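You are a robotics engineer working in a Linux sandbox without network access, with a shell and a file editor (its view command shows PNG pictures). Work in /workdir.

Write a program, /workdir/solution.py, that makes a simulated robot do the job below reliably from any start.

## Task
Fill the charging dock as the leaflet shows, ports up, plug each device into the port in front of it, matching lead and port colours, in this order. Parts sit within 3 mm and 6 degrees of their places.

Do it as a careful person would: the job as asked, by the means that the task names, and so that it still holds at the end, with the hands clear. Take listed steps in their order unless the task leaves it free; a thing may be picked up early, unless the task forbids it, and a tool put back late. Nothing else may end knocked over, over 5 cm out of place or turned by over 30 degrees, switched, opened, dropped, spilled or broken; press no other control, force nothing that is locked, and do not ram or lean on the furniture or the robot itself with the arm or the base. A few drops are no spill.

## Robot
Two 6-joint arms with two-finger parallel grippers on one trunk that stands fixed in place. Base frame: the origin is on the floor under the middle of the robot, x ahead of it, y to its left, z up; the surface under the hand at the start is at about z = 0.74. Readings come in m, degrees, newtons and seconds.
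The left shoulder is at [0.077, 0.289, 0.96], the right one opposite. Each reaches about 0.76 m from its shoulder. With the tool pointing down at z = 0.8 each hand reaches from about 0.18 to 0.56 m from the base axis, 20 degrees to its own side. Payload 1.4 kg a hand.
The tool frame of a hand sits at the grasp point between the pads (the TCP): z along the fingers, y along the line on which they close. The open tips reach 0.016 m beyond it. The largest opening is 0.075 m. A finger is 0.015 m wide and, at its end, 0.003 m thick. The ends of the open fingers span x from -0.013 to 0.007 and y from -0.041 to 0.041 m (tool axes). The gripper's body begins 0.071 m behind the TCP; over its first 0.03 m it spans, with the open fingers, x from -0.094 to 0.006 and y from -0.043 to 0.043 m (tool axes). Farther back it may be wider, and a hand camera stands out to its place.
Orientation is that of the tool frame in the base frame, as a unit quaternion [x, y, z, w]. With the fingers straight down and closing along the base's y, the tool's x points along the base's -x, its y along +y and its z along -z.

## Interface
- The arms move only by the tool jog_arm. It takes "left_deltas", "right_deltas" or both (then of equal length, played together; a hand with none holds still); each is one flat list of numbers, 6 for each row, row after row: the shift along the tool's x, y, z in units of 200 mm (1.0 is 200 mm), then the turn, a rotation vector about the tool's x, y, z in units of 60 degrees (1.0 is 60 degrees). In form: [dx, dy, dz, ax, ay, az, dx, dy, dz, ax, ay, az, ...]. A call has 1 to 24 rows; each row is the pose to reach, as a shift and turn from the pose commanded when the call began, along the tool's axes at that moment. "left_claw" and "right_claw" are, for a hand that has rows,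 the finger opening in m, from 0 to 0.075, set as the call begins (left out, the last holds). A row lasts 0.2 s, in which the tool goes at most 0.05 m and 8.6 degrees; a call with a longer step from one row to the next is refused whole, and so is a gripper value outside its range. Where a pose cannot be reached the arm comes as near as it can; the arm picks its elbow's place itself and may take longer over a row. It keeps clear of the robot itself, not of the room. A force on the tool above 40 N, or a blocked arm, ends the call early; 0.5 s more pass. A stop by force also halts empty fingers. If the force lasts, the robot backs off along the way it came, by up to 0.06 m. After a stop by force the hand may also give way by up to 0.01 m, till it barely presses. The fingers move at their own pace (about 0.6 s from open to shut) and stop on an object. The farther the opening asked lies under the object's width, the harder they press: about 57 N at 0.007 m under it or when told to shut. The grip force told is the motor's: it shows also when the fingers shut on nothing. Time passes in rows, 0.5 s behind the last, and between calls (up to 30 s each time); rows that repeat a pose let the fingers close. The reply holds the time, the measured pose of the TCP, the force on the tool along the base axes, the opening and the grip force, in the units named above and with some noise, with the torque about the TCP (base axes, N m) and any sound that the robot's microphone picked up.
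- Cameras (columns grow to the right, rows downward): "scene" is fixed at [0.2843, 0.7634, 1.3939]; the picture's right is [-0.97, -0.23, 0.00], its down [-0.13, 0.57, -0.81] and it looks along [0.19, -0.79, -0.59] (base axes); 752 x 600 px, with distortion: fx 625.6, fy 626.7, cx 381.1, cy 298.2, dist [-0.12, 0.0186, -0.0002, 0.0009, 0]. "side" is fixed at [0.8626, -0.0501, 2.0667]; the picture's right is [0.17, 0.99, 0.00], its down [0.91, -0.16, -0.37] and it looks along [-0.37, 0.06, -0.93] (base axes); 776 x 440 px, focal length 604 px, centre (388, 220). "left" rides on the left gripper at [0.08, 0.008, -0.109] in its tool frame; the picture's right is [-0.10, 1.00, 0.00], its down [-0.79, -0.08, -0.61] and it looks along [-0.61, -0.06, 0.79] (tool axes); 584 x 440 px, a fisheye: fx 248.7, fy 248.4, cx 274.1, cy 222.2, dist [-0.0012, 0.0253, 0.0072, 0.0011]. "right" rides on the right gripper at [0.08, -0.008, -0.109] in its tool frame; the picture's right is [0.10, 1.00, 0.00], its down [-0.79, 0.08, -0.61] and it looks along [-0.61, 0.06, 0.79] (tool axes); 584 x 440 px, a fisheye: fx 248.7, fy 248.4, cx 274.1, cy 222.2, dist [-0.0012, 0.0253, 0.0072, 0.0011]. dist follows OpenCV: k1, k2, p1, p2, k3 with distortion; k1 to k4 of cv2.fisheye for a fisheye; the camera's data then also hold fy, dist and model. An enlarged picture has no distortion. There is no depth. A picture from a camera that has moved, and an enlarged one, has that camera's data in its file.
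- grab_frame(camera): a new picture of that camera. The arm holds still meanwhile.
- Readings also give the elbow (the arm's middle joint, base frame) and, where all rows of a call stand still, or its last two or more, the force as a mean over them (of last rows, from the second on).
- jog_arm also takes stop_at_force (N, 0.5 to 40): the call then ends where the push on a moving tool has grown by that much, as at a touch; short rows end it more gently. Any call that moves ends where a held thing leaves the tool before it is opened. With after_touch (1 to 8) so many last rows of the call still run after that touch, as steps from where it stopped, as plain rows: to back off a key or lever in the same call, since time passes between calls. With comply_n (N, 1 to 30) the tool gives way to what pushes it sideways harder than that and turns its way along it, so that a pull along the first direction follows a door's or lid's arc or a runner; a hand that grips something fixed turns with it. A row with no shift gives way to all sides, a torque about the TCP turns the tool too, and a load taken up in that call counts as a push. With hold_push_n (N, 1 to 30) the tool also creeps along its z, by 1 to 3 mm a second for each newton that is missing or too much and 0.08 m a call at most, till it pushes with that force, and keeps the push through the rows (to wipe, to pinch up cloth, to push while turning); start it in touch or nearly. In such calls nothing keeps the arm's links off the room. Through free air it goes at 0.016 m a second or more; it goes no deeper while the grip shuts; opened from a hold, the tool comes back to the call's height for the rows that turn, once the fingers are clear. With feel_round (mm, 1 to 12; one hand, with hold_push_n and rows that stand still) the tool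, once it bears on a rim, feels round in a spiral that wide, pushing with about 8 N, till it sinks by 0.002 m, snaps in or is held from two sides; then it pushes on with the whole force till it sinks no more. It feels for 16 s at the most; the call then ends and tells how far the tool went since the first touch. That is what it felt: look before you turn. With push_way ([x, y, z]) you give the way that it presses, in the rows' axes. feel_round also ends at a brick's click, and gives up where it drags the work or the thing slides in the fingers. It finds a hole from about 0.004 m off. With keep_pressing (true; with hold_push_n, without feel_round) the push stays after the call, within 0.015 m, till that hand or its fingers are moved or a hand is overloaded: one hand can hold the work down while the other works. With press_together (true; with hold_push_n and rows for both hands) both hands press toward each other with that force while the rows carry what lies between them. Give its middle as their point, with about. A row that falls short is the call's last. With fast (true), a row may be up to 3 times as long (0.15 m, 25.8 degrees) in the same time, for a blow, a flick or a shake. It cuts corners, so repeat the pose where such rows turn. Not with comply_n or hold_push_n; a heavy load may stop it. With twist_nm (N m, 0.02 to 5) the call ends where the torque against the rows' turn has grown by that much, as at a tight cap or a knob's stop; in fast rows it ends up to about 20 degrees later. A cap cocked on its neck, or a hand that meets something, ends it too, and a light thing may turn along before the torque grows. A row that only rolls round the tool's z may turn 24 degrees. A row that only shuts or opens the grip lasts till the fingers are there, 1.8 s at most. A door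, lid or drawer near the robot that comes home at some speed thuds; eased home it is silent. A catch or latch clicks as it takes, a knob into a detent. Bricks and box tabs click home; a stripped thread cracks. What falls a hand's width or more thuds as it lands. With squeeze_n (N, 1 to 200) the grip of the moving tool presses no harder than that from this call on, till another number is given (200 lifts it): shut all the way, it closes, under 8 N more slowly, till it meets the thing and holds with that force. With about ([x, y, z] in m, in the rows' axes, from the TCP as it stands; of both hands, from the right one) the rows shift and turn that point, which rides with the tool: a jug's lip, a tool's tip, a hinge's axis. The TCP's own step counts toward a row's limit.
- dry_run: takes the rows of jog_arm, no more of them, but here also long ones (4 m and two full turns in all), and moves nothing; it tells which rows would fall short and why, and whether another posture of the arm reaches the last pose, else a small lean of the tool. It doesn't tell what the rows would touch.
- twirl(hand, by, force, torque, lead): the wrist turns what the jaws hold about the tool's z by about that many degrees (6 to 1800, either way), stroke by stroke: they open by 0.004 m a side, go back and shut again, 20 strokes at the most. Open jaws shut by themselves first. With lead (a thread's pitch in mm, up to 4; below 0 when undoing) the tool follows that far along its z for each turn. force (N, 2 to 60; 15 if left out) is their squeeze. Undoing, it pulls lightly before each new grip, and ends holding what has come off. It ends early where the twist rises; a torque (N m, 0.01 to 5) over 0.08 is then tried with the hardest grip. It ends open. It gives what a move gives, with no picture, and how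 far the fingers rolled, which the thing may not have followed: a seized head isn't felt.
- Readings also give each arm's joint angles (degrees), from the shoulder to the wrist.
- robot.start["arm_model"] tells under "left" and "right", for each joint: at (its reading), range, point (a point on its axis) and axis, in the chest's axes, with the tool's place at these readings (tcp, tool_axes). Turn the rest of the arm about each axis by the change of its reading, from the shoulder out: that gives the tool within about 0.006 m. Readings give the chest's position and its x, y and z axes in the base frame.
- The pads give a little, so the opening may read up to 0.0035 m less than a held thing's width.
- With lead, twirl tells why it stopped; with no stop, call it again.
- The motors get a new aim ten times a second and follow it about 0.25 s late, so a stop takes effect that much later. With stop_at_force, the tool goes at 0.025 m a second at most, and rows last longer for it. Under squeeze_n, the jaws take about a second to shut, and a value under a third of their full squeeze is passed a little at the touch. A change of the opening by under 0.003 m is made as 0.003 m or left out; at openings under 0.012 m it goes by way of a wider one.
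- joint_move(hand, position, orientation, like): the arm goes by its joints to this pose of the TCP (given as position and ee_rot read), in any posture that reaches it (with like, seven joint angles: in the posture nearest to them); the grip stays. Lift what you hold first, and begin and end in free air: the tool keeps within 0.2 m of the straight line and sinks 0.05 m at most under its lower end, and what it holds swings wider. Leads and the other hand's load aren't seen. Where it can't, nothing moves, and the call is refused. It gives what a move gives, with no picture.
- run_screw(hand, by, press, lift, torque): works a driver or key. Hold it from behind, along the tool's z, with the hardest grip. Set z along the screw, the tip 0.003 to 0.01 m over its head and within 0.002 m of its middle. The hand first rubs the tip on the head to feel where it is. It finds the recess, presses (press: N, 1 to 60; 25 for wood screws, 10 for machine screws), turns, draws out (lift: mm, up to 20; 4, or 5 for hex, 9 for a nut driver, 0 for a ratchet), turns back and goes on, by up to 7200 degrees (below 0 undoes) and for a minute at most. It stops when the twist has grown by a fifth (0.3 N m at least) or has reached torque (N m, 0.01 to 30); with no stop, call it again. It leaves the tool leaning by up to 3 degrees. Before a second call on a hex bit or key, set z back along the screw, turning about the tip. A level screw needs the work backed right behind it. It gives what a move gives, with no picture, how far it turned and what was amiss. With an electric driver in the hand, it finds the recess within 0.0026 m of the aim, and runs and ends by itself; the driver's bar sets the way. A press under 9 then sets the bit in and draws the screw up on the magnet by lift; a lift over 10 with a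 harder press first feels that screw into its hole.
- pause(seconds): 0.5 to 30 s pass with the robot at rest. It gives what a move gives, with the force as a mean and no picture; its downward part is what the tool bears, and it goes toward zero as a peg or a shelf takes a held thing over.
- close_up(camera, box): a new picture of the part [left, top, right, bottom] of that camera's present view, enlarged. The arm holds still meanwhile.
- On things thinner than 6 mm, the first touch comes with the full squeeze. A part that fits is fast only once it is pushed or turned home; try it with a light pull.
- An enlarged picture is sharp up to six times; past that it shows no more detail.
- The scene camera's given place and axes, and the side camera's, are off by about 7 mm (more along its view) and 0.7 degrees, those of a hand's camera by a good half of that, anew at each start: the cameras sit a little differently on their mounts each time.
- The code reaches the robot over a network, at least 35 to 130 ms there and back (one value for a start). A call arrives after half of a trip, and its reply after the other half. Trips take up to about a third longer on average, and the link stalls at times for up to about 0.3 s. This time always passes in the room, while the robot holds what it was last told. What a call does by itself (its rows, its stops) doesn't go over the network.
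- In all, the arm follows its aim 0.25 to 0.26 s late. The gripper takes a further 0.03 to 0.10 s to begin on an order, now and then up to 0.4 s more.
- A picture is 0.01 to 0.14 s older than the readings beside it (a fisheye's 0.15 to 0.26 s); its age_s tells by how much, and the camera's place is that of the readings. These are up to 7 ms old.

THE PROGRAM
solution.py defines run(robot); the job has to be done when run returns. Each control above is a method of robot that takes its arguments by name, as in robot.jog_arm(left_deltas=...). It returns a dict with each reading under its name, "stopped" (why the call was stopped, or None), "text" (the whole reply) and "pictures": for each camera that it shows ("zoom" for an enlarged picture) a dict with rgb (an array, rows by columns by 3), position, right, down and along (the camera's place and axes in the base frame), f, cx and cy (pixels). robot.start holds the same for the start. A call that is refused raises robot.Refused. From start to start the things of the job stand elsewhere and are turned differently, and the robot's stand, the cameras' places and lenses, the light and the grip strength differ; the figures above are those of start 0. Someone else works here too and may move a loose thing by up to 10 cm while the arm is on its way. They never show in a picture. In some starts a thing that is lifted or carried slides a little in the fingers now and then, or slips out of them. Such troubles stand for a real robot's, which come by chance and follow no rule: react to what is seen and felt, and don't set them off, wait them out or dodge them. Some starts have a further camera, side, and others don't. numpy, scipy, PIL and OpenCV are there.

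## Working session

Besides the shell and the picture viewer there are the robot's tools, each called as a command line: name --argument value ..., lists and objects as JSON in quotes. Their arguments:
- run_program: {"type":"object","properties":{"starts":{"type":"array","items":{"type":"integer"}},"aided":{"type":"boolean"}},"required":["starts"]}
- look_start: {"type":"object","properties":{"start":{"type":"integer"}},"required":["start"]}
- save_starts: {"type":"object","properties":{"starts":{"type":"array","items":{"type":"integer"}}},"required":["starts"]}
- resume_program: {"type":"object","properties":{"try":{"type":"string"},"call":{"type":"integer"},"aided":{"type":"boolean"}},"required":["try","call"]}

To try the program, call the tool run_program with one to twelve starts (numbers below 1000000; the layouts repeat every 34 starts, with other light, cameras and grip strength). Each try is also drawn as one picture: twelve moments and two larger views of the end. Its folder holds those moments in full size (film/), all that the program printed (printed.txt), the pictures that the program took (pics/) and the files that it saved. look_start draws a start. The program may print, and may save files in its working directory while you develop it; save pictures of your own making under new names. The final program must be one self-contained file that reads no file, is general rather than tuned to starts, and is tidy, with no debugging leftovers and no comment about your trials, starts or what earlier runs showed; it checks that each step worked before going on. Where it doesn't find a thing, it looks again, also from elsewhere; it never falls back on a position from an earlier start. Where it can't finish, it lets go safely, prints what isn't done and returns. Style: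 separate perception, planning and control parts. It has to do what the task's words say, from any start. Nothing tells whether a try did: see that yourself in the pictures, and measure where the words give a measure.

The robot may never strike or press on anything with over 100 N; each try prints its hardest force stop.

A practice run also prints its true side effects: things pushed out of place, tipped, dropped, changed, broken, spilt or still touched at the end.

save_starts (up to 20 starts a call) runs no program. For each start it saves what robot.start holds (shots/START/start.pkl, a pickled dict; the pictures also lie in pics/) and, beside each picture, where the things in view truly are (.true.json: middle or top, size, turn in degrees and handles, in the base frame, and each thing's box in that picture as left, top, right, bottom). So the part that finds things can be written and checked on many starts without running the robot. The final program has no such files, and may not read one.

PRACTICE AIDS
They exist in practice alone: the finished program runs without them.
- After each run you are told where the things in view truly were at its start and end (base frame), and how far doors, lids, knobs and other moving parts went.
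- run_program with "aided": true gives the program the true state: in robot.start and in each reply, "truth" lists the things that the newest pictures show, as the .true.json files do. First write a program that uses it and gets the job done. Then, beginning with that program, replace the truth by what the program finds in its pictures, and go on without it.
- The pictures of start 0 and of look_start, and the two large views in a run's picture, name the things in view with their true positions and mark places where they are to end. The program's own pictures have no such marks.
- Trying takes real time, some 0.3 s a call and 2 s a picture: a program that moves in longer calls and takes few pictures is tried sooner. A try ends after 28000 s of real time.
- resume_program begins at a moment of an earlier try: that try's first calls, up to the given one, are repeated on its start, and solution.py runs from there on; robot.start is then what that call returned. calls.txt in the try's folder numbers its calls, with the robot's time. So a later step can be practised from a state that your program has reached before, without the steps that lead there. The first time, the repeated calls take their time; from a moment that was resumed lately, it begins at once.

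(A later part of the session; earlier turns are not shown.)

```bash
cd /workdir && ls && wc -l src/*.py && cat src/00_head.py src/10_parts.py src/20_view.py
```

```text
an1.py
an10.py
an11.py
an12.py
an13.py
an14.py
an15.py
an16.py
an17.py
an18.py
an19.py
an2.py
an20.py
an21.py
an3.py
an4.py
an5.py
an6.py
an7.py
an8.py
an9.py
build.py
cal.pkl
cal2.pkl
cam.py
docks.pkl
ed.py
exp
fits.py
lib.py
lib_old.py
mont.py
pics
replay.py
rp.py
runs
shots
sm.py
snaps
solution.py
src
src_old
start0
tr.py
   169 src/00_head.py
   132 src/10_parts.py
   297 src/20_view.py
    55 src/30_dock.py
    15 src/32_fingers.py
   133 src/34_search.py
    65 src/36_fit.py
   146 src/40_scene.py
    80 src/50_kin.py
    88 src/52_calib.py
   116 src/54_plan.py
   116 src/56_grip.py
    33 src/58_places.py
   149 src/70_arm.py
   280 src/72_eyes.py
   132 src/80_hands.py
   110 src/90_job.py
  2116 total
"""Fill the charging dock as its leaflet shows and plug every device in."""
import contextlib
from dataclasses import dataclass, replace
import itertools

import cv2
import numpy as np
from scipy import ndimage
from scipy.sparse.csgraph import dijkstra
from scipy.spatial import ConvexHull
from scipy.spatial.transform import Rotation

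MM = 0.001
TABLE_Z = 0.74
X, Y, Z = np.eye(3)


class Setback(Exception):
    """A step did not go as planned; the job takes stock and tries again."""


# ======================================================================
# Geometry. A frame is a 4 x 4 matrix; most helpers also take stacks of them.
# ======================================================================

def unit(v):
    v = np.asarray(v, float)
    return v / np.maximum(np.linalg.norm(v, axis=-1, keepdims=True), 1e-12)


def dot(a, b):
    return np.sum(a * b, axis=-1)


def cross_matrix(vector):
    return np.cross(np.eye(3), np.asarray(vector, float)[..., None, :])


def spin(vector):
    """Rotation matrix of a rotation vector in radians."""
    angle, cross = np.linalg.norm(vector, axis=-1)[..., None, None] / np.pi, cross_matrix(vector)
    return np.eye(3) + np.sinc(angle) * cross + 0.5 * np.sinc(angle / 2) ** 2 * cross @ cross


def turn(axis, degrees):
    return spin(np.radians(degrees)[..., None] * np.asarray(axis, float))


def pose(position=(0, 0, 0), rotation=np.eye(3)):
    frame = np.zeros(np.broadcast_shapes(np.shape(position)[:-1], np.shape(rotation)[:-2]) + (4, 4))
    frame[..., :3, :3], frame[..., :3, 3], frame[..., 3, 3] = rotation, position, 1
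    return frame


def inverse(frame):
    return np.linalg.inv(frame)


def apply(frame, points):
    """Points carried by one frame; a stack of frames gives a stack of point sets."""
    shift = frame[:3, 3] if frame.ndim == 2 else frame[..., None, :3, 3]
    return np.asarray(points, float) @ frame[..., :3, :3].swapaxes(-1, -2) + shift


def shifted(frame, shift):
    """The frame moved along the axes that it is given in."""
    return pose(frame[..., :3, 3] + shift, frame[..., :3, :3])


def nudged(frame, step):
    """The frame shifted and turned about its own axes by a 6-vector."""
    return frame @ pose(step[..., :3], spin(step[..., 3:]))


def gap(frame, other):
    """The 6-vector that nudges one frame onto the other."""
    relative = inverse(frame) @ other
    return np.concatenate([relative[..., :3, 3], Rotation.from_matrix(relative[..., :3, :3]).as_rotvec()], -1)


def apart(frame, other):
    """Distance in metres and angle in degrees between two frames."""
    step = gap(frame, other)
    return np.linalg.norm(step[..., :3], axis=-1), np.degrees(np.linalg.norm(step[..., 3:], axis=-1))


def adjoint(frame):
    """Carries a 6-vector from a frame's own axes to the axes that the frame is given in."""
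    rotation = frame[:3, :3]
    return np.block([[rotation, cross_matrix(frame[:3, 3]) @ rotation], [np.zeros((3, 3)), rotation]])


def line(start, goal, step=10 * MM, degrees=4.0):
    """Frames on the straight way from one frame to another, without the first."""
    distance, angle = apart(start, goal)
    count = int(max(distance / step, angle / degrees)) + 1
    return nudged(start, np.arange(1, count + 1)[:, None] / count * gap(start, goal))


def flat_pose(x, y, z, yaw):
    return pose((x, y, z), turn(Z, yaw))


def yaw_of(frame):
    return np.degrees(np.arctan2(frame[1, 0], frame[0, 0]))


def wrap(degrees, period=360.0):
    return (degrees + period / 2) % period - period / 2


def spreads(shift_mm, turn_degrees):
    """Standard deviations of a 6-vector."""
    return np.r_[np.broadcast_to(shift_mm, 3) * MM, np.radians(np.broadcast_to(turn_degrees, 3))]


def lattice(xs, ys, zs):
    return np.array(list(itertools.product(xs, ys, zs)), float)


CUBE = lattice(*[(-0.5, 0.5)] * 3)


class Solid:
    """A convex body, given by its corners and the planes of its faces."""

    def __init__(self, corners, normals, offsets):
        self.corners, self.normals, self.offsets = corners, normals, offsets

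    @staticmethod
    def box(frame, size):
        size = np.asarray(size, float)
        return Solid(CUBE * size, np.vstack([np.eye(3), -np.eye(3)]), np.tile(size / 2, 2)).placed(frame)

    @staticmethod
    def rod(start, end, width):
        along = unit(end - start)
        across = unit(np.cross(along, np.eye(3)[np.abs(along).argmin()]))
        frame = pose((start + end) / 2, np.c_[across, np.cross(along, across), along])
        return Solid.box(frame, (width, width, np.linalg.norm(end - start) + width))

    @staticmethod
    def hull(corners):
        planes = np.unique(ConvexHull(corners).equations.round(6), axis=0)
        return Solid(corners, planes[:, :3], -planes[:, 3])

    def placed(self, frame):
        normals = self.normals @ frame[:3, :3].T
        return Solid(apply(frame, self.corners), normals, self.offsets + normals @ frame[:3, 3])

    def distance(self, points):
        """How far points lie outside a box; below zero inside."""
        heights = points @ self.normals.T - self.offsets
        return np.linalg.norm(np.maximum(heights, 0), axis=-1) + np.minimum(heights.max(-1), 0)

    def entry(self, eye, points, margin=0.0):
        """At what share of the way from the eye to each point the body, grown by a margin, begins."""
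        height = eye @ self.normals.T - self.offsets - margin
        rate = (points - eye) @ self.normals.T
        crossing = -height / np.where(np.abs(rate) < 1e-12, 1e-12, rate)
        enter = np.maximum(np.where(rate < 0, crossing, 0).max(-1), 0)
        return np.where(enter < np.where(rate >= 0, crossing, np.inf).min(-1), enter, np.inf)


def in_sight(eye, points, solids, margin=MM):
    seen = np.ones(points.shape[:-1], bool)
    for solid in solids:
        seen &= solid.entry(eye, points, margin) >= 1
    return seen

# ======================================================================
# The parts, by their own measures
# ======================================================================
# Dock frame: origin in the middle of the top face, x from the ports to the pockets,
# y toward the red port, z up.

DOCK_SIZE = np.array([140, 260, 36]) * MM
ROW_X = 27 * MM
PORT_X = -43 * MM
SLOT_Y = np.array([112, 56, 0, -56, -112]) * MM
BAY_Y = np.array([84, 28, -28, -84]) * MM
SLOT_SIZE = np.array([56.7, 5.7]) * MM
POCKET_SIZES = np.array([[60.2, 11.3], [59.2, 27.2], [47.2, 18.2], [41.2, 33.2]]) * MM
SLOT_DEPTH, POCKET_DEPTH = 16 * MM, 22 * MM
COLOURS = ("red", "white", "blue", "yellow")
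SOCKET_RIM = np.array([5.2, 11.0]) * MM


@dataclass
class Tint:
    """A colour as multiples of the table's red, green and blue, and how far its logarithms stray."""
    ratios: tuple
    hue_spread: float = 0.22
    shade_spread: float = 0.45


TINTS = {
    "table": Tint((1.0, 1.0, 1.0), 0.025), "dock": Tint((0.43, 0.47, 0.58)), "hole": Tint((0.15, 0.16, 0.2)),
    "red": Tint((1.0, 0.38, 0.35), 0.25), "white": Tint((0.98, 1.005, 1.07), 0.033, 0.4),
    "blue": Tint((0.3, 0.62, 1.25), 0.3), "yellow": Tint((1.15, 1.0, 0.38), 0.25),
    "teal": Tint((0.25, 0.5, 0.55), 0.2), "pink": Tint((0.86, 0.64, 0.72), 0.08),
    "grey": Tint((0.66, 0.675, 0.725), 0.04), "black": Tint((0.17, 0.17, 0.17), 0.3, 0.7),
    "wood": Tint((0.84, 0.71, 0.55), 0.06), "finger": Tint((0.3, 0.3, 0.33)),
}


@dataclass
class Block:
    """A box with rounded edges."""
    centre: np.ndarray
    size: np.ndarray
    rounding: float
    tint: str

    @staticmethod
    def upright(x, y, low, high, rounding, tint):
        """A block on the z axis; measures in millimetres."""
        return Block(np.array([0, 0, low + high]) / 2 * MM, np.array([x, y, high - low]) * MM, rounding * MM, tint)

    def solid(self):
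        return Solid.box(pose(self.centre), self.size)


@dataclass(eq=False)
class Shape:
    """A loose part. Its frame sits at the end that goes in first, with the dock's axes when it is in place."""
    name: str
    blocks: list
    has_port: bool = False

    @property
    def body(self):
        return self.blocks[0]

    @property
    def size(self):
        return np.r_[self.body.size[:2], self.body.centre[2] + self.body.size[2] / 2]

    @property
    def is_plug(self):
        return len(self.blocks) > 1

    @property
    def tip(self):
        """The length of a plug's metal end."""
        return self.blocks[1].size[2]

    @property
    def marks(self):
        """Points that tell a plug's ends apart, each with 1 where the lead's colour shows and 0 where not."""
        if not self.is_plug:
            return np.zeros((0, 4))
        behind = [(0, 0, self.size[2] + z * MM, 1) for z in (2.5, 6, 9.5)]
        return np.array(behind + [(0, 0, z * MM, 0) for z in (-4, -2, 3)])

    def solid(self, frame):
        return Solid.box(frame @ pose(self.size[2] / 2 * Z), self.size)

    def skin(self):
        """Points all over the part's edges and faces."""
        points = lattice(*(np.linspace(-0.5, 0.5, int(extent / (9 * MM)) + 2) for extent in self.size))
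        return (points[np.abs(points).max(1) == 0.5] + 0.5 * Z) * self.size


DIVIDER = Shape("divider", [Block.upright(55.5, 4.5, 0, 60, 1.3, "grey")])
RACK = Shape("rack", [Block.upright(80, 219, 0, 20.5, 0.3, "wood")])
RACK_SLOTS = pose(lattice([0], np.arange(-88, 93, 36), [5]) * MM)
DEVICES = (
    Shape("phone", [Block.upright(59, 10, 0, 124, 2, "black")], True),
    Shape("big battery pack", [Block.upright(58, 26, 0, 104, 2.5, "white")], True),
    Shape("slim battery pack", [Block.upright(46, 17, 0, 92, 2, "pink")], True),
    Shape("speaker", [Block.upright(40, 32, 0, 80, 2.5, "teal")], True),
)
WIDE_PLUGS = tuple(Shape(f"wide {colour} plug", [Block.upright(9, 16.8, 8.7, 34.4, 1.6, colour),
                                                 Block.upright(4.5, 12, 0, 8.7, 0.4, "")]) for colour in COLOURS)
NARROW_PLUGS = tuple(Shape(f"narrow {colour} plug", [Block.upright(7.5, 12.9, 6.5, 32.2, 1.3, colour),
                                                     Block.upright(2.7, 8.4, 0, 6.5, 0.4, "")]) for colour in COLOURS)


# The gripper, in the tool frame: a finger's reach toward -x and its thickness at each z, in millimetres.
FINGER_Z, FINGER_BACK, FINGER_THICKNESS = (-71, -62, -12, 15.5), (-94, -85, -31, -5), (28, 28, 7.7, 3)
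FINGER_FRONT = 6
WIDE_OPEN = 0.075
PALM = Solid.box(pose((-0.044, 0, -0.086)), (0.1, 0.1, 0.03))
WRIST_SOLIDS = [Solid.box(pose((-0.044, 0, -0.16)), (0.075, 0.075, 0.13)),
                Solid.box(pose((0.05, 0, -0.118)), (0.11, 0.04, 0.035))]
ROBOT_STAND = [Solid.box(pose((0.05, y, 0.87)), (0.11, 0.11, 0.26)) for y in (-0.3, 0.3)]
ROBOT_STAND.append(Solid.box(pose((-0.02, 0, 0.8)), (0.37, 0.9, 0.2)))


def finger_section(z, opening, across=2):
    """Points around both fingers at one depth."""
    xs = np.linspace(np.interp(z, FINGER_Z, FINGER_BACK), FINGER_FRONT, across)
    points = lattice(xs, (0, np.interp(z, FINGER_Z, FINGER_THICKNESS)), [z]) * MM + opening / 2 * Y
    return points, points * (1, -1, 1)


def gripper_solids(opening):
    sections = [finger_section(z, opening) for z in FINGER_Z]
    return [PALM] + [Solid.hull(np.vstack([section[side] for section in chosen]))
                     for side in (0, 1) for chosen in (sections[:3], sections[2:])]

# ======================================================================
# Perception: pictures and edge fitting
# ======================================================================

class View:
    """A picture with its lens, and the camera's pose in the base frame."""

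    def __init__(self, picture, table=None):
        self.rgb = picture["rgb"]
        self.height, self.width = self.rgb.shape[:2]
        self.focal = np.array([picture["f"], picture.get("fy", picture["f"])], float)
        self.centre = np.array([picture["cx"], picture["cy"]], float)
        self.lens = picture.get("model")
        self.dist = np.array(picture.get("dist", []), float)
        axes = np.array([picture["right"], picture["down"], picture["along"]], float).T
        self.told = pose(picture["position"], Rotation.from_matrix(axes).as_matrix())
        self.frame = self.told
        self.blockers = []
        self.image = cv2.GaussianBlur(self.rgb.astype(np.float32), (0, 0), 0.7)
        self.table = self.table_colour() if table is None else table
        colours = self.image[::5, ::5].reshape(-1, 3)
        for _ in range(2):
            bare = likeness(colours / self.table, "table") > 0.5
            if bare.mean() > 0.12:
                self.table = np.median(colours[bare], axis=0)

    @property
    def eye(self):
        return self.frame[:3, 3]

    def pixels(self, points):
        """Pixels of points that are given in the camera's own axes."""
        points = np.asarray(points, float)
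        side, depth = points[..., :2], points[..., 2:]
        if self.lens == "fisheye":
            radius = np.maximum(np.linalg.norm(side, axis=-1, keepdims=True), 1e-9)
            angle = np.arctan2(radius, depth)
            flat = side / radius * angle * np.polyval(np.r_[self.dist[::-1], 1], angle ** 2)
            return np.where(angle < 1.13, flat * self.focal + self.centre, -1e4)
        flat = side / np.maximum(depth, 1e-4)
        if self.lens:
            k1, k2, p1, p2, k3 = self.dist
            x, y = flat[..., 0], flat[..., 1]
            r2 = np.minimum(x * x + y * y, 1.5)
            gain = 1 + r2 * (k1 + r2 * (k2 + r2 * k3))
            flat = np.stack([x * gain + 2 * p1 * x * y + p2 * (r2 + 2 * x * x),
                             y * gain + p1 * (r2 + 2 * y * y) + 2 * p2 * x * y], -1)
        return np.clip(flat * self.focal + self.centre, -1e4, 1e4)

    def project(self, points):
        return self.pixels(apply(inverse(self.frame), points))

    def rays(self, pixels):
        """Unit directions, in the base frame, of the lines of sight through pixels."""
        pixels = np.asarray(pixels, float).reshape(-1, 1, 2)
        matrix = np.array([[self.focal[0], 0, self.centre[0]], [0, self.focal[1], self.centre[1]], [0, 0, 1]])
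        if self.lens == "fisheye":
            flat = cv2.fisheye.undistortPoints(pixels, matrix, self.dist)
        else:
            flat = cv2.undistortPoints(pixels, matrix, self.dist if self.lens else None)
        flat = flat.reshape(-1, 2)
        return unit(np.c_[flat, np.ones(len(flat))]) @ self.frame[:3, :3].T

    def on_level(self, pixels, z):
        rays = self.rays(pixels)
        return self.eye + rays * ((z - self.eye[2]) / np.minimum(rays[:, 2], -1e-3))[:, None]

    def shows(self, pixels, margin=2):
        u, v = pixels[..., 0], pixels[..., 1]
        return (u >= margin) & (v >= margin) & (u < self.width - 1 - margin) & (v < self.height - 1 - margin)

    def sees(self, points, others=()):
        """Whether points are in the picture, and hidden neither by the robot nor by other solids."""
        return (self.shows(self.project(points)) & in_sight(self.eye, points, self.blockers)
                & in_sight(self.eye, points, others, -0.3 * MM))

    def box_around(self, points, margin):
        """The part of the picture that holds some points, no smaller than enlarging is worth."""
        pixels = self.project(points)
        pixels = pixels[pixels[:, 0] > -1e3]
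        if not len(pixels):
            raise Setback("the camera looks the wrong way")
        size = np.array([self.width, self.height]) - 1
        low, high = np.clip(pixels.min(0) - margin, 0, size), np.clip(pixels.max(0) + margin, 0, size)
        half = np.maximum((high - low) / 2, 42)
        middle = np.clip((low + high) / 2, half, size - half)
        return [int(value) for value in np.r_[middle - half, middle + half]]

    def sample(self, pixels, layer=None):
        """Values of the picture, or of a layer of the same size, between pixels."""
        layer = self.image if layer is None else layer
        flat = pixels.reshape(-1, 2).astype(np.float32)
        padded = np.resize(flat, (len(flat) // 256 + 1, 256, 2))
        values = cv2.remap(layer, padded[..., 0], padded[..., 1], cv2.INTER_LINEAR)
        values = values.reshape((-1,) + layer.shape[2:])[:len(flat)]
        return values.reshape(pixels.shape[:-1] + layer.shape[2:])

    def table_colour(self):
        """The commonest light colour among the pixels that look at the work area."""
        pixels = self.project(level_grid((0.2, 0.7), (-0.55, 0.5), TABLE_Z, 0.006))
        colours = self.sample(pixels[self.shows(pixels)])
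        if len(colours) < 30:
            colours = self.image[::6, ::6].reshape(-1, 3)
        light = colours[colours[:, 1] > 0.6 * np.percentile(colours[:, 1], 90)]
        return np.maximum(np.median(light, axis=0), 1.0)


def level_grid(xs, ys, z, step):
    x, y = np.meshgrid(np.arange(*xs, step), np.arange(*ys, step), indexing="ij")
    return np.stack([x, y, np.full_like(x, z)], -1)


def likeness(ratios, name):
    """How much colours, as multiples of the table's, resemble a tint under some shading."""
    tint = TINTS[name]
    logs = np.log(np.maximum(ratios, 0.02) / tint.ratios)
    shade = logs.mean(-1)
    hue = np.sum((logs - shade[..., None]) ** 2, -1)
    return np.exp(-0.5 * (hue / tint.hue_spread ** 2 + (shade / tint.shade_spread) ** 2))


@dataclass
class Edges:
    """Points on edges, each with the edge's direction and a direction across it.

    `contrast` is the change of colour to expect when crossing that way, zero if unknown.
    `inside` then names the tint that is left behind, if that is known. `inward` limits the
    search on that side, where another edge runs close by.
    """
    points: np.ndarray
    along: np.ndarray
    across: np.ndarray
    contrast: np.ndarray
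    inside: np.ndarray
    inward: np.ndarray

    @staticmethod
    def line(start, end, across, inside="", outside="", step=2 * MM, inward=np.inf):
        start, end = np.asarray(start, float), np.asarray(end, float)
        count = max(3, int(np.linalg.norm(end - start) / step))
        points = start + (np.arange(count)[:, None] + 0.5) / count * (end - start)
        contrast = np.subtract(TINTS[outside].ratios, TINTS[inside].ratios) if outside else np.zeros(3)
        directions = (np.tile(unit(v), (count, 1)) for v in (end - start, across, contrast))
        return Edges(points, *directions, np.full(count, "" if outside else inside, "U12"), np.full(count, inward))

    @staticmethod
    def rectangle(centre, size, inside="", outside="", corner=MM, step=2 * MM):
        """The outline of a level rectangle, short of its corners."""
        sides = []
        for (out, run), sign in itertools.product(((0, 1), (1, 0)), (-1, 1)):
            middle = np.asarray(centre, float) + sign * size[out] / 2 * np.eye(3)[out]
            half = (size[run] / 2 - corner) * np.eye(3)[run]
            sides.append(Edges.line(middle - half, middle + half, sign * np.eye(3)[out], inside, outside, step))
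        return Edges.join(sides)

    @staticmethod
    def join(parts):
        return Edges(*(np.concatenate(column) for column in zip(*(vars(part).values() for part in parts))))

    def placed(self, frame):
        rotation = frame[:3, :3].T
        return replace(self, points=apply(frame, self.points), along=self.along @ rotation, across=self.across @ rotation)

    def __getitem__(self, chosen):
        return Edges(*(column[chosen] for column in vars(self).values()))


@dataclass
class Matches:
    """Where the edges of a model were found in one view."""
    view: View
    points: np.ndarray
    pixels: np.ndarray
    normals: np.ndarray
    weights: np.ndarray
    sought: int

    def errors(self, frame):
        return np.sum((self.view.project(apply(frame, self.points)) - self.pixels) * self.normals, -1)


def match_edges(view, edges, frame, reach, faintest=2.0):
    """Looks across each edge of a model, up to `reach` metres either way, for a colour step."""
    to_camera = inverse(view.frame) @ frame
    points = apply(to_camera, edges.points)
    pixels = view.pixels(points)
    tangents = unit(view.pixels(apply(to_camera, edges.points + 0.2 * MM * edges.along)) - pixels)
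    normals = tangents[:, ::-1] * [1, -1]
    outward = np.sum((view.pixels(apply(to_camera, edges.points + 0.2 * MM * edges.across)) - pixels) * normals, -1)
    normals = normals * np.where(outward < 0, -1, 1)[:, None]
    shown = view.shows(pixels, 4) & (points[:, 2] > 0.02) & in_sight(view.eye, apply(frame, edges.points), view.blockers)
    if not shown.any():
        return Matches(view, edges.points[shown], pixels[shown], normals[shown], np.zeros(0), 0)
    edges, pixels, tangents, normals = edges[shown], pixels[shown], tangents[shown], normals[shown]
    scale = view.focal[0] / np.median(np.linalg.norm(points[shown], axis=1))
    span = float(np.clip(reach * scale, 2.0, 70))
    offsets = np.arange(-np.ceil(span) - 1.5, np.ceil(span) + 1.6, 0.5)
    spots = pixels[:, None] + offsets[:, None] * normals[:, None]
    profile = sum(view.sample(spots + k * tangents[:, None]) for k in (-1.5, 0, 1.5)) / 3
    slope = profile[:, 2:] - profile[:, :-2]
    known = np.any(edges.contrast != 0, axis=1)
    strength = np.where(known[:, None], np.einsum("nkc,nc->nk", slope, edges.contrast),
                        np.linalg.norm(slope, axis=-1))
    strength = strength * (view.shows(spots[:, 2:], 2) & view.shows(spots[:, :-2], 2))
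    before, middle, after = strength[:, :-2], strength[:, 1:-1], strength[:, 2:]
    offsets = offsets[2:-2]
    peaks = (middle >= before) & (middle > after) & (middle > faintest) & (offsets > -1.5 - scale * edges.inward[:, None])
    merit = peaks * np.sqrt(np.maximum(middle, 0)) * np.exp(-0.5 * (offsets / (0.8 * span)) ** 2)
    for name in set(edges.inside) - {""}:
        own = edges.inside == name
        like = np.pad(likeness(profile[own] / view.table, name), ((0, 0), (3, 3)), "edge")
        merit[own] *= 0.1 + like[:, :-10] * (1 - 0.7 * like[:, 10:])
    rows, best = np.arange(len(merit)), merit.argmax(1)
    found = merit[rows, best] > 0
    before, middle, after = before[rows, best], middle[rows, best], after[rows, best]
    offset = offsets[best] + 0.25 * (before - after) / np.minimum(before - 2 * middle + after, -1e-6)
    weights = np.clip(middle / 8.0, 0.2, 1.0)
    return Matches(view, edges.points[found], (pixels + offset[:, None] * normals)[found],
                   normals[found], weights[found], len(found))


@dataclass
class Fit:
    """A fitted pose, the information on its nudges, and how well the edges bear it out."""
    frame: np.ndarray
    information: np.ndarray
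    support: float
    count: int

    def spread(self):
        """Largest standard deviation of the position, in metres."""
        covariance = np.linalg.inv(self.information + 1e-3 * np.eye(6))
        return float(np.sqrt(np.linalg.eigvalsh(covariance[:3, :3])[-1]))


def fit_pose(views, model, guess, prior, reaches, start=None, edge_noise=1.8):
    """Moves a model from its guessed pose onto the edges of the views.

    `model(view, frame)` gives the edges to expect, `prior` the standard deviations of the
    guess along its own axes, `reaches` the search width of each round in metres.
    """
    frame = guess if start is None else start
    steps = np.diag([1e-5] * 3 + [1e-4] * 3)
    stiffness = np.diag(1 / np.asarray(prior) ** 2)
    for reach in reaches:
        found = [match_edges(view, model(view, frame), frame, reach) for view in views]
        weights = np.concatenate([m.weights for m in found])
        if len(weights) < 8:
            return Fit(frame, np.zeros((6, 6)), 0.0, 0)
        widths = np.concatenate([np.full(len(m.weights), reach * m.view.focal[0] / np.linalg.norm(
            m.view.eye - frame[:3, 3])) for m in found])
        for share in (0.6, 0.35, 0.2, 0.12):
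            errors = np.concatenate([m.errors(frame) for m in found])
            slopes = np.stack([(np.concatenate([m.errors(nudged(frame, s)) for m in found]) - errors) / s.sum()
                               for s in steps], 1)
            trust = weights / (1 + (errors / np.maximum(share * widths, 0.7)) ** 2) ** 2 / edge_noise ** 2
            information = slopes.T @ (slopes * trust[:, None])
            pull = stiffness @ gap(frame, guess) - slopes.T @ (trust * errors)
            frame = nudged(frame, np.linalg.solve(information + stiffness, pull))
    close = np.abs(np.concatenate([m.errors(frame) for m in found])) < np.maximum(0.15 * widths, 1.0)
    return Fit(frame, information, close.sum() / sum(m.sought for m in found), int(close.sum()))



def outline(block, eye):
    """The silhouette of a block with rounded edges, for an eye given in the block's part frame."""
    inner, sides = block.size / 2 - block.rounding, []
    for run, signs in itertools.product(range(3), itertools.product((-1, 1), repeat=2)):
        along, corner = np.eye(3)[run], np.roll(np.r_[0, signs], run)
        middle = block.centre + corner * inner
        across = unit(np.cross(along, eye - middle))
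        across = across * np.sign(across @ corner)
        if np.all(across * corner >= 0):
            face = np.sum(block.size * np.abs(across) * ((eye - middle) * corner < 0))
            middle, half = middle + block.rounding * across, inner[run] - 0.3 * MM
            sides.append(Edges.line(middle - half * along, middle + half * along, across, block.tint,
                                    step=max(half / 8, 0.2 * MM), inward=face / 2))
    return Edges.join(sides)


def socket_edges(shape):
    return Edges.rectangle(shape.size[2] * Z, SOCKET_RIM, corner=0.7 * MM, step=MM)


def shape_edges(shape, view, frame, others=()):
    """The edges of a part that a view should show, with other solids standing around."""
    eye = apply(inverse(frame), view.eye)
    parts = []
    for block in shape.blocks:
        edges = outline(block, eye)
        rest = [other.solid() for other in shape.blocks if other is not block]
        parts.append(edges[in_sight(eye, edges.points, rest, 0.0)])
    if shape.has_port and eye[2] > shape.size[2] + 10 * MM:
        parts.append(socket_edges(shape))
    edges = Edges.join(parts)
    return edges[in_sight(view.eye, apply(frame, edges.points), others, -0.5 * MM)]
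```

```bash
cd /workdir && cat src/32_fingers.py src/34_search.py src/36_fit.py src/40_scene.py
```

```text
def finger_edges(opening):
    """The outline of the fingers as their own camera sees it, in the tool frame."""
    strokes = [([(4.7, 0.1, 15.3), (-5.1, 0, 14.95), (-17.7, 0, 0.9), (-34.7, 1.15, -18)], -Y),
               ([(5.8, 2.9, 15), (6, 7.65, -12.4), (6.2, 14.9, -30)], Y),
               ([(5.4, 0.25, 14.93), (6.2, 2.4, 15.15)], Z)]
    parts = []
    for (corners, across), mirror in itertools.product(strokes, ((1, 1, 1), (1, -1, 1))):
        corners = (np.array(corners) * MM + opening / 2 * Y) * mirror
        for start, end in zip(corners, corners[1:]):
            trim = 0.1 * (end - start)
            parts.append(Edges.line(start + trim, end - trim, across * mirror, "finger", "table",
                                    np.linalg.norm(end - start) / 14))
    return Edges.join(parts)


# ======================================================================
# Perception: searching for a part by its colour and silhouette
# ======================================================================

STANDING = np.eye(3)[None]
LYING = np.array([turn(X, 90), turn(Y, 90)])


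class Evidence:
    """How much each pixel of a view looks like a tint, and how far the sight is free there.

    `solids` stand in the way, and so may anything of the `veils` tints. `alike` are known things
    of the same tint, which tell nothing new.
    """
    COARSE = 4

    def __init__(self, view, tint, solids, alike=(), veils=()):
        self.view = view
        ratios = cv2.GaussianBlur(view.image, (0, 0), 0.6) / view.table
        own = likeness(ratios, tint)
        self.layer = (own / (own + likeness(ratios, "table") + 0.12)).astype(np.float32)
        columns, rows = np.meshgrid(np.arange(0, view.width + self.COARSE, self.COARSE),
                                    np.arange(0, view.height + self.COARSE, self.COARSE))
        ahead = view.eye + view.rays(np.stack([columns, rows], -1))
        depth = np.min([solid.entry(view.eye, ahead) for solid in [*view.blockers, *solids]], 0, initial=9.0)
        for solid in alike:
            depth[solid.entry(view.eye, ahead, MM) <= depth + 3 * MM] = 0
        coarse = view.sample(np.stack([columns, rows], -1).reshape(-1, 2)) / view.table
        for veil in veils:
            depth[likeness(coarse, veil) > 0.25 + likeness(coarse, "table")] = 0
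        self.depth = ndimage.minimum_filter(depth.reshape(rows.shape), 2).astype(np.float32)

    def read(self, points, layer=None):
        """The layer's values at points, and whether they are in sight."""
        pixels = self.view.project(points)
        free = self.view.sample(pixels / self.COARSE, self.depth) + 4 * MM
        seen = self.view.shows(pixels) & (np.linalg.norm(points - self.view.eye, axis=-1) < free)
        return self.view.sample(pixels, self.layer if layer is None else layer), seen

    def girth(self, points):
        """The radius of the largest ball around each point that would show the tint all over."""
        inside = cv2.distanceTransform((self.layer > 0.45).astype(np.uint8), cv2.DIST_L2, 3)
        radius, seen = self.read(points, inside)
        return radius * np.linalg.norm(points - self.view.eye, axis=-1) / self.view.focal[0], seen


def agreement(shape, frames, evidence, margin):
    """How well the views bear out a part at each of a stack of poses, from below 0 up to 1."""
    block, axes = shape.body, frames[:, :3, :3].swapaxes(1, 2)
    centres, half = apply(frames, block.centre[None]), block.size / 2 - 0.3 * block.rounding
    core = apply(frames, block.centre + np.vstack([CUBE * (0.5, 0.3, 0.7), [(0, 0, 0)]]) * block.size)
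    spots = apply(frames, shape.marks[:, :3])
    stations = np.array([-0.75, -0.25, 0.25, 0.75])[:, None] * (axes * half[:, None])[:, :, None, None]
    total, weight = np.zeros(len(frames)), np.full(len(frames), 0.25)
    for witness in evidence:
        sight = centres - witness.view.eye
        distance = np.linalg.norm(sight, axis=-1)
        across = np.cross(axes, unit(sight))
        lengths = np.linalg.norm(across, axis=-1) * np.sqrt(half)
        lengths = (lengths / lengths.sum(1, keepdims=True) / 8)[:, :, None, None]
        across = unit(across)
        corners = (np.sign(across @ axes.swapaxes(1, 2)) * (1 - np.eye(3)) * half) @ axes
        sides = np.array([-1, 1])[:, None, None]
        rim = centres[:, None, None] + stations + sides * corners[:, :, None, None]
        step = np.maximum(margin, 1.3 * distance / witness.view.focal[0])[..., None, None, None]
        step = step * sides * across[:, :, None, None]
        (inner, inner_seen), (outer, outer_seen) = witness.read(rim - step), witness.read(rim + step)
        seen = lengths * (inner_seen & outer_seen)
        filled, core_seen = witness.read(core)
        marked, marks_seen = witness.read(spots)
        total += np.sum(seen * (inner - outer), axis=(1, 2, 3)) - 0.5 * np.mean(core_seen * np.maximum(0.75 - filled, 0), 1)
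        total -= 0.07 * np.sum(marks_seen * np.maximum(np.abs(marked - shape.marks[:, 3]) - 0.25, 0), 1)
        weight += 0.85 * seen.sum(axis=(1, 2, 3)) + 0.15 * core_seen.mean(1)
    return total / weight


def blobs(shape, evidence, low, high, count):
    """Points in a box where the views agree on a lump of the part's colour and thickness."""
    thickness, widest = np.sort(shape.body.size)[:2]
    step = np.clip(thickness / 2, 3.5 * MM, 8 * MM)
    grid = np.stack(np.meshgrid(*(np.arange(a, b, step) for a, b in zip(low, high)), indexing="ij"), -1)
    votes, voters = np.zeros(grid.shape[:3]), np.full(grid.shape[:3], 0.7)
    for witness in evidence:
        radius, seen = witness.girth(grid)
        votes += seen * (np.minimum(radius / (0.38 * thickness), 1) ** 2 * (radius < 0.8 * widest) - 0.3 * (radius == 0))
        voters += seen
    votes = ndimage.gaussian_filter(votes / voters, 0.8)
    peaks = (votes == ndimage.maximum_filter(votes, int(shape.body.size[2] / step * 0.6) | 1)) & (votes > 0.1)
    return grid[peaks][np.argsort(-votes[peaks])[:count]]


def evolve(shape, frames, evidence, freedom, random):
    """Breeds poses toward the best agreement. `freedom` tells which of the base's six axes may change."""
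    size = shape.body.size
    for share in (1.0, 0.7, 0.5, 0.35, 0.25, 0.17, 0.1, 0.06):
        margin = np.clip(share * 0.12 * size.max(), 0.05 * size.max(), 0.45 * size.min())
        scores = agreement(shape, frames, evidence, margin)
        best = np.argsort(-scores)[:max(4, int(24 * share))]
        parents = frames[np.resize(best, 160)]
        steps = random.normal(size=(160, 6)) * freedom * share * np.r_[[0.2 * size.max()] * 3, [0.45] * 3]
        steps *= random.random((160, 6)) < 0.6
        steps[:len(best)] = 0
        middles = apply(parents, shape.body.centre[None])[:, 0] + steps[:, :3]
        frames = pose(middles, spin(steps[:, 3:]) @ parents[:, :3, :3]) @ pose(-shape.body.centre)
    return float(scores[best[0]]), frames[0]


def resting(shape, stance, middles, yaws, level=TABLE_Z):
    """Poses of a part that rests on a level in a stance, with its middle above given points."""
    height = np.abs(stance[2]) @ shape.body.size / 2
    middles = np.asarray(middles) * (1, 1, 0) + (level + height) * Z
    return pose(middles, turn(Z, yaws) @ stance) @ pose(-shape.body.centre)


def search(shape, evidence, low, high, stances, tumbling=False, count=5):
    """Likely poses of a part in a box, each with its agreement and whether it rests flat, the best first."""
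    random, size, broods = np.random.default_rng(0), shape.body.size, []
    for blob in blobs(shape, evidence, low, high, 4 * count):
        scatter = blob + random.normal(size=(300, 3)) * 0.12 * size.max()
        for stance in stances:
            if blob[2] < TABLE_Z + np.abs(stance[2]) @ size + 12 * MM:
                broods.append((resting(shape, stance, scatter, random.uniform(0, 360, 300)), True))
        if tumbling:
            broods.append((pose(scatter, Rotation.random(300, random_state=random).as_matrix()) @ pose(-shape.body.centre), False))
    broods.sort(key=lambda brood: -agreement(shape, brood[0], evidence, 0.45 * size.min()).max())
    found = []
    for flat in (True, False):
        for frames in [frames for frames, rests in broods if rests == flat][:count]:
            score, frame = evolve(shape, frames, evidence, np.array([1, 1, 0, 0, 0, 1]) if flat else np.ones(6), random)
            found.append((score + 0.03 * flat, frame, flat))
    return sorted(found, key=lambda entry: -entry[0])


# ======================================================================
# Perception: measuring a part whose pose is roughly known
# ======================================================================

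FINE_REACHES = (4 * MM, 3 * MM, 2 * MM, 1.2 * MM, 0.8 * MM)
WIDE_REACHES = (11 * MM, 7 * MM, *FINE_REACHES)


def fit_part(views, shape, guess, pivot, prior, others, reaches=FINE_REACHES):
    """Fits a part's edges. `prior` tells how far it may shift and turn along the axes of the `pivot` frame."""
    inside = inverse(pivot) @ guess
    fit = fit_pose(views, lambda view, frame: shape_edges(shape, view, frame @ inside, others).placed(inside),
                   pivot, prior, reaches)
    carry = adjoint(inside)
    return Fit(fit.frame @ inside, carry.T @ fit.information @ carry, fit.support, fit.count)


def best_fit(views, shape, guess, pivot, prior, slack, others):
    """Fits a part near its guessed pose. While the edges don't bear that out, climbs on in steps as long as `slack`."""
    best, inside = fit_part(views, shape, guess, pivot, prior, others, FINE_REACHES[1:]), inverse(pivot) @ guess
    to_beat = best.support + 0.07
    for attempt, step in enumerate(np.random.default_rng(0).normal(size=(20, 6)) * slack):
        if best.support > 0.86:
            break
        start = nudged(best.frame @ inverse(inside), step * (attempt > 0))
        fit = fit_part(views, shape, start @ inside, start, slack, others, WIDE_REACHES[min(attempt, 1):])
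        if fit.support > to_beat and fit.count > 0.9 * best.count:
            best, to_beat = fit, fit.support + 0.03
    return best


def port_up(view, shape, frame, others):
    """A device's pose, turned end for end if the view shows that its port is at the other end."""
    ends = frame, frame @ pose(shape.size[2] * Z, turn(X, 180))
    for end, other_end in (ends, ends[::-1]):
        rim = socket_edges(shape)
        points = apply(end, rim.points)
        if unit(view.eye - points[0]) @ end[:3, 2] > 0.4 and view.sees(points, others).all():
            found = match_edges(view, rim, end, 2.5 * MM, faintest=9.0)
            return end if len(found.points) > 0.4 * found.sought else other_end
    return frame


def colour_share(views, shape, frame, others):
    """How much of what the views show of a part's place has the part's colour."""
    block = shape.body
    points = apply(frame, block.centre + lattice(*[(-0.3, -0.1, 0.1, 0.3)] * 3) * block.size)
    ratios = np.vstack([view.sample(view.project(points[view.sees(points, others)])) / view.table for view in views])
    return float(np.mean(likeness(ratios, block.tint) > 0.08 + likeness(ratios, "table"))) if len(ratios) else 0.0


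def anchor(view, edges, others, shift_mm):
    """Moves a view so that edges of known place show where they belong. Tells whether that worked."""
    edges = edges[view.sees(edges.points, others)]
    if len(edges.points) < 25:
        return False
    middle = pose(edges.points.mean(0))
    model = edges.placed(inverse(middle))
    fit = fit_pose([view], lambda *_: model, middle, spreads(shift_mm, 0.15 * shift_mm), (2.2 * shift_mm * MM, *FINE_REACHES))
    print("   anchor", round(fit.support, 2), fit.count, gap(middle, fit.frame) * U)
    if fit.support > 0.5:
        view.frame = middle @ inverse(fit.frame) @ view.frame
    return fit.support > 0.5


# ======================================================================
# Perception: what is known of the table
# ======================================================================

UNEXPLORED = Solid.box(pose((0.5, 0, 0.81)), (0.64, 1.2, 0.15))
TABLE_AREA = np.array([(0.17, -0.66), (0.8, 0.62)])


@dataclass(eq=False)
class Place:
    """Where a part can be left: on the table, or `depth` deep in its `host`. A deep place without one is in the dock."""
    seat: np.ndarray
    depth: float = 0.0
    host: "Part" = None
    fee: float = 0.0

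    @property
    def frame(self):
        return self.seat if self.host is None else self.host.frame @ self.seat


@dataclass(eq=False)
class Part:
    """A loose thing. It has no frame while it is lost or held, and no place unless it was left in one."""
    shape: Shape
    frame: np.ndarray = None
    place: Place = None

    @property
    def middle(self):
        return apply(self.frame, self.shape.body.centre)

    @property
    def depth(self):
        return self.place.depth if self.place else 0.0

    @property
    def solid(self):
        return self.shape.solid(self.frame)

    @property
    def standing(self):
        return self.frame is not None and self.frame[2, 2] > 0.9

    def sits_in(self, places):
        """Whether the part is in one of some places, the right way up and all the way down."""
        if self.place not in places or not self.standing:
            return False
        return abs((inverse(self.place.frame) @ self.frame)[2, 3]) < (1.0 if self.shape.is_plug else 3.0) * MM


@dataclass(eq=False)
class Lead:
    """A lead's plugs, and the dock's port and the device's socket that they belong in."""
    wide: Part
    narrow: Part
    port: Place
    socket: Place

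    @property
    def colour(self):
        return self.wide.shape.body.tint

    @property
    def loose_plugs(self):
        return [plug for plug in (self.wide, self.narrow) if not plug.depth]


class Scene:
    """The dock and the parts, in a base frame that is pinned to the dock."""

    def __init__(self):
        self.dock, self.slots, self.pockets, self.leads = None, [], [], []
        self.rack = Part(RACK)
        self.rack_slots = [Place(slot, RACK.size[2] - slot[2, 3], self.rack) for slot in RACK_SLOTS]
        self.dividers = [Part(DIVIDER, None, place) for place in self.rack_slots[1:]]
        self.devices = [Part(DEVICES[0], None, self.rack_slots[0])] + [Part(shape) for shape in DEVICES[1:]]
        self.plugs = []
        self.cells = level_grid(*TABLE_AREA.T, TABLE_Z, 4 * MM)
        self.bare = np.zeros(self.cells.shape[:2], bool)
        self.surveyed = False

    @property
    def parts(self):
        return [self.rack, *self.dividers, *self.devices, *self.plugs]

    def set_dock(self, frame):
        self.dock = frame
        self.slots, self.pockets, ports = (
            [Place(frame @ pose((x, y, -depth)), depth) for y in ys]
            for x, ys, depth in ((ROW_X, SLOT_Y, SLOT_DEPTH), (ROW_X, BAY_Y, POCKET_DEPTH), (PORT_X, BAY_Y, WIDE_PLUGS[0].tip)))
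        for wide, narrow, port, device in zip(WIDE_PLUGS, NARROW_PLUGS, ports, self.devices):
            socket = Place(pose((device.shape.size[2] - narrow.tip) * Z), narrow.tip, device)
            self.leads.append(Lead(Part(wide), Part(narrow), port, socket))
            self.plugs += self.leads[-1].loose_plugs

    def set_rack(self, frame):
        """Puts the rack somewhere, with all that stands in it."""
        self.rack.frame = frame
        for part in self.within(self.rack_slots):
            part.frame = part.place.frame

    def within(self, places):
        return [part for part in self.parts if part.place in places]

    def empty(self, places):
        return [place for place in places if not any(part.place is place for part in self.parts)]

    def solids(self, *without):
        """Everything of known place, but for some parts."""
        solids = [part.solid for part in self.parts if part.frame is not None and part not in without]
        if self.dock is not None:
            solids.append(Solid.box(self.dock @ pose(-DOCK_SIZE[2] / 2 * Z), DOCK_SIZE))
        return solids + ROBOT_STAND

    def obstacles(self, *without):
        """What an arm has to keep clear of: till the next survey after a surprise, that is the whole table."""
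        return self.solids(*without) + [UNEXPLORED] * (not self.surveyed)

    def landmarks(self, place, view):
        """The edges of what a deep place is in."""
        host = place.host
        if host is None:
            return DOCK_EDGES.placed(self.dock)
        edges = shape_edges(host.shape, view, host.frame)
        return (Edges.join([edges, RACK_EDGES]) if host is self.rack else edges).placed(host.frame)

    def note_bare(self, view):
        """Keeps track of where nothing lies on the table."""
        ratios = cv2.GaussianBlur(view.image, (0, 0), 0.8) / view.table
        other = np.max([likeness(ratios, name) for name in (*COLOURS, "black")], 0)
        bare = view.sample(view.project(self.cells), (other < 0.1 + 1.5 * likeness(ratios, "table")).astype(np.float32))
        seen = view.sees(self.cells, self.solids())
        self.bare[seen] = bare[seen] > 0.5

    def free_spots(self, part, room):
        """Points of the table with nothing else within some distance."""
        free = self.bare.copy()
        if part.frame is not None:
            free |= part.solid.distance(self.cells + 3 * MM * Z) < 8 * MM
        for solid in self.solids(part):
            free &= solid.distance(self.cells + 3 * MM * Z) > 6 * MM
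        spots = ndimage.distance_transform_edt(np.pad(free, 1), 4 * MM)[1:-1, 1:-1] > room
        return self.cells[::7, ::7][spots[::7, ::7]]
```

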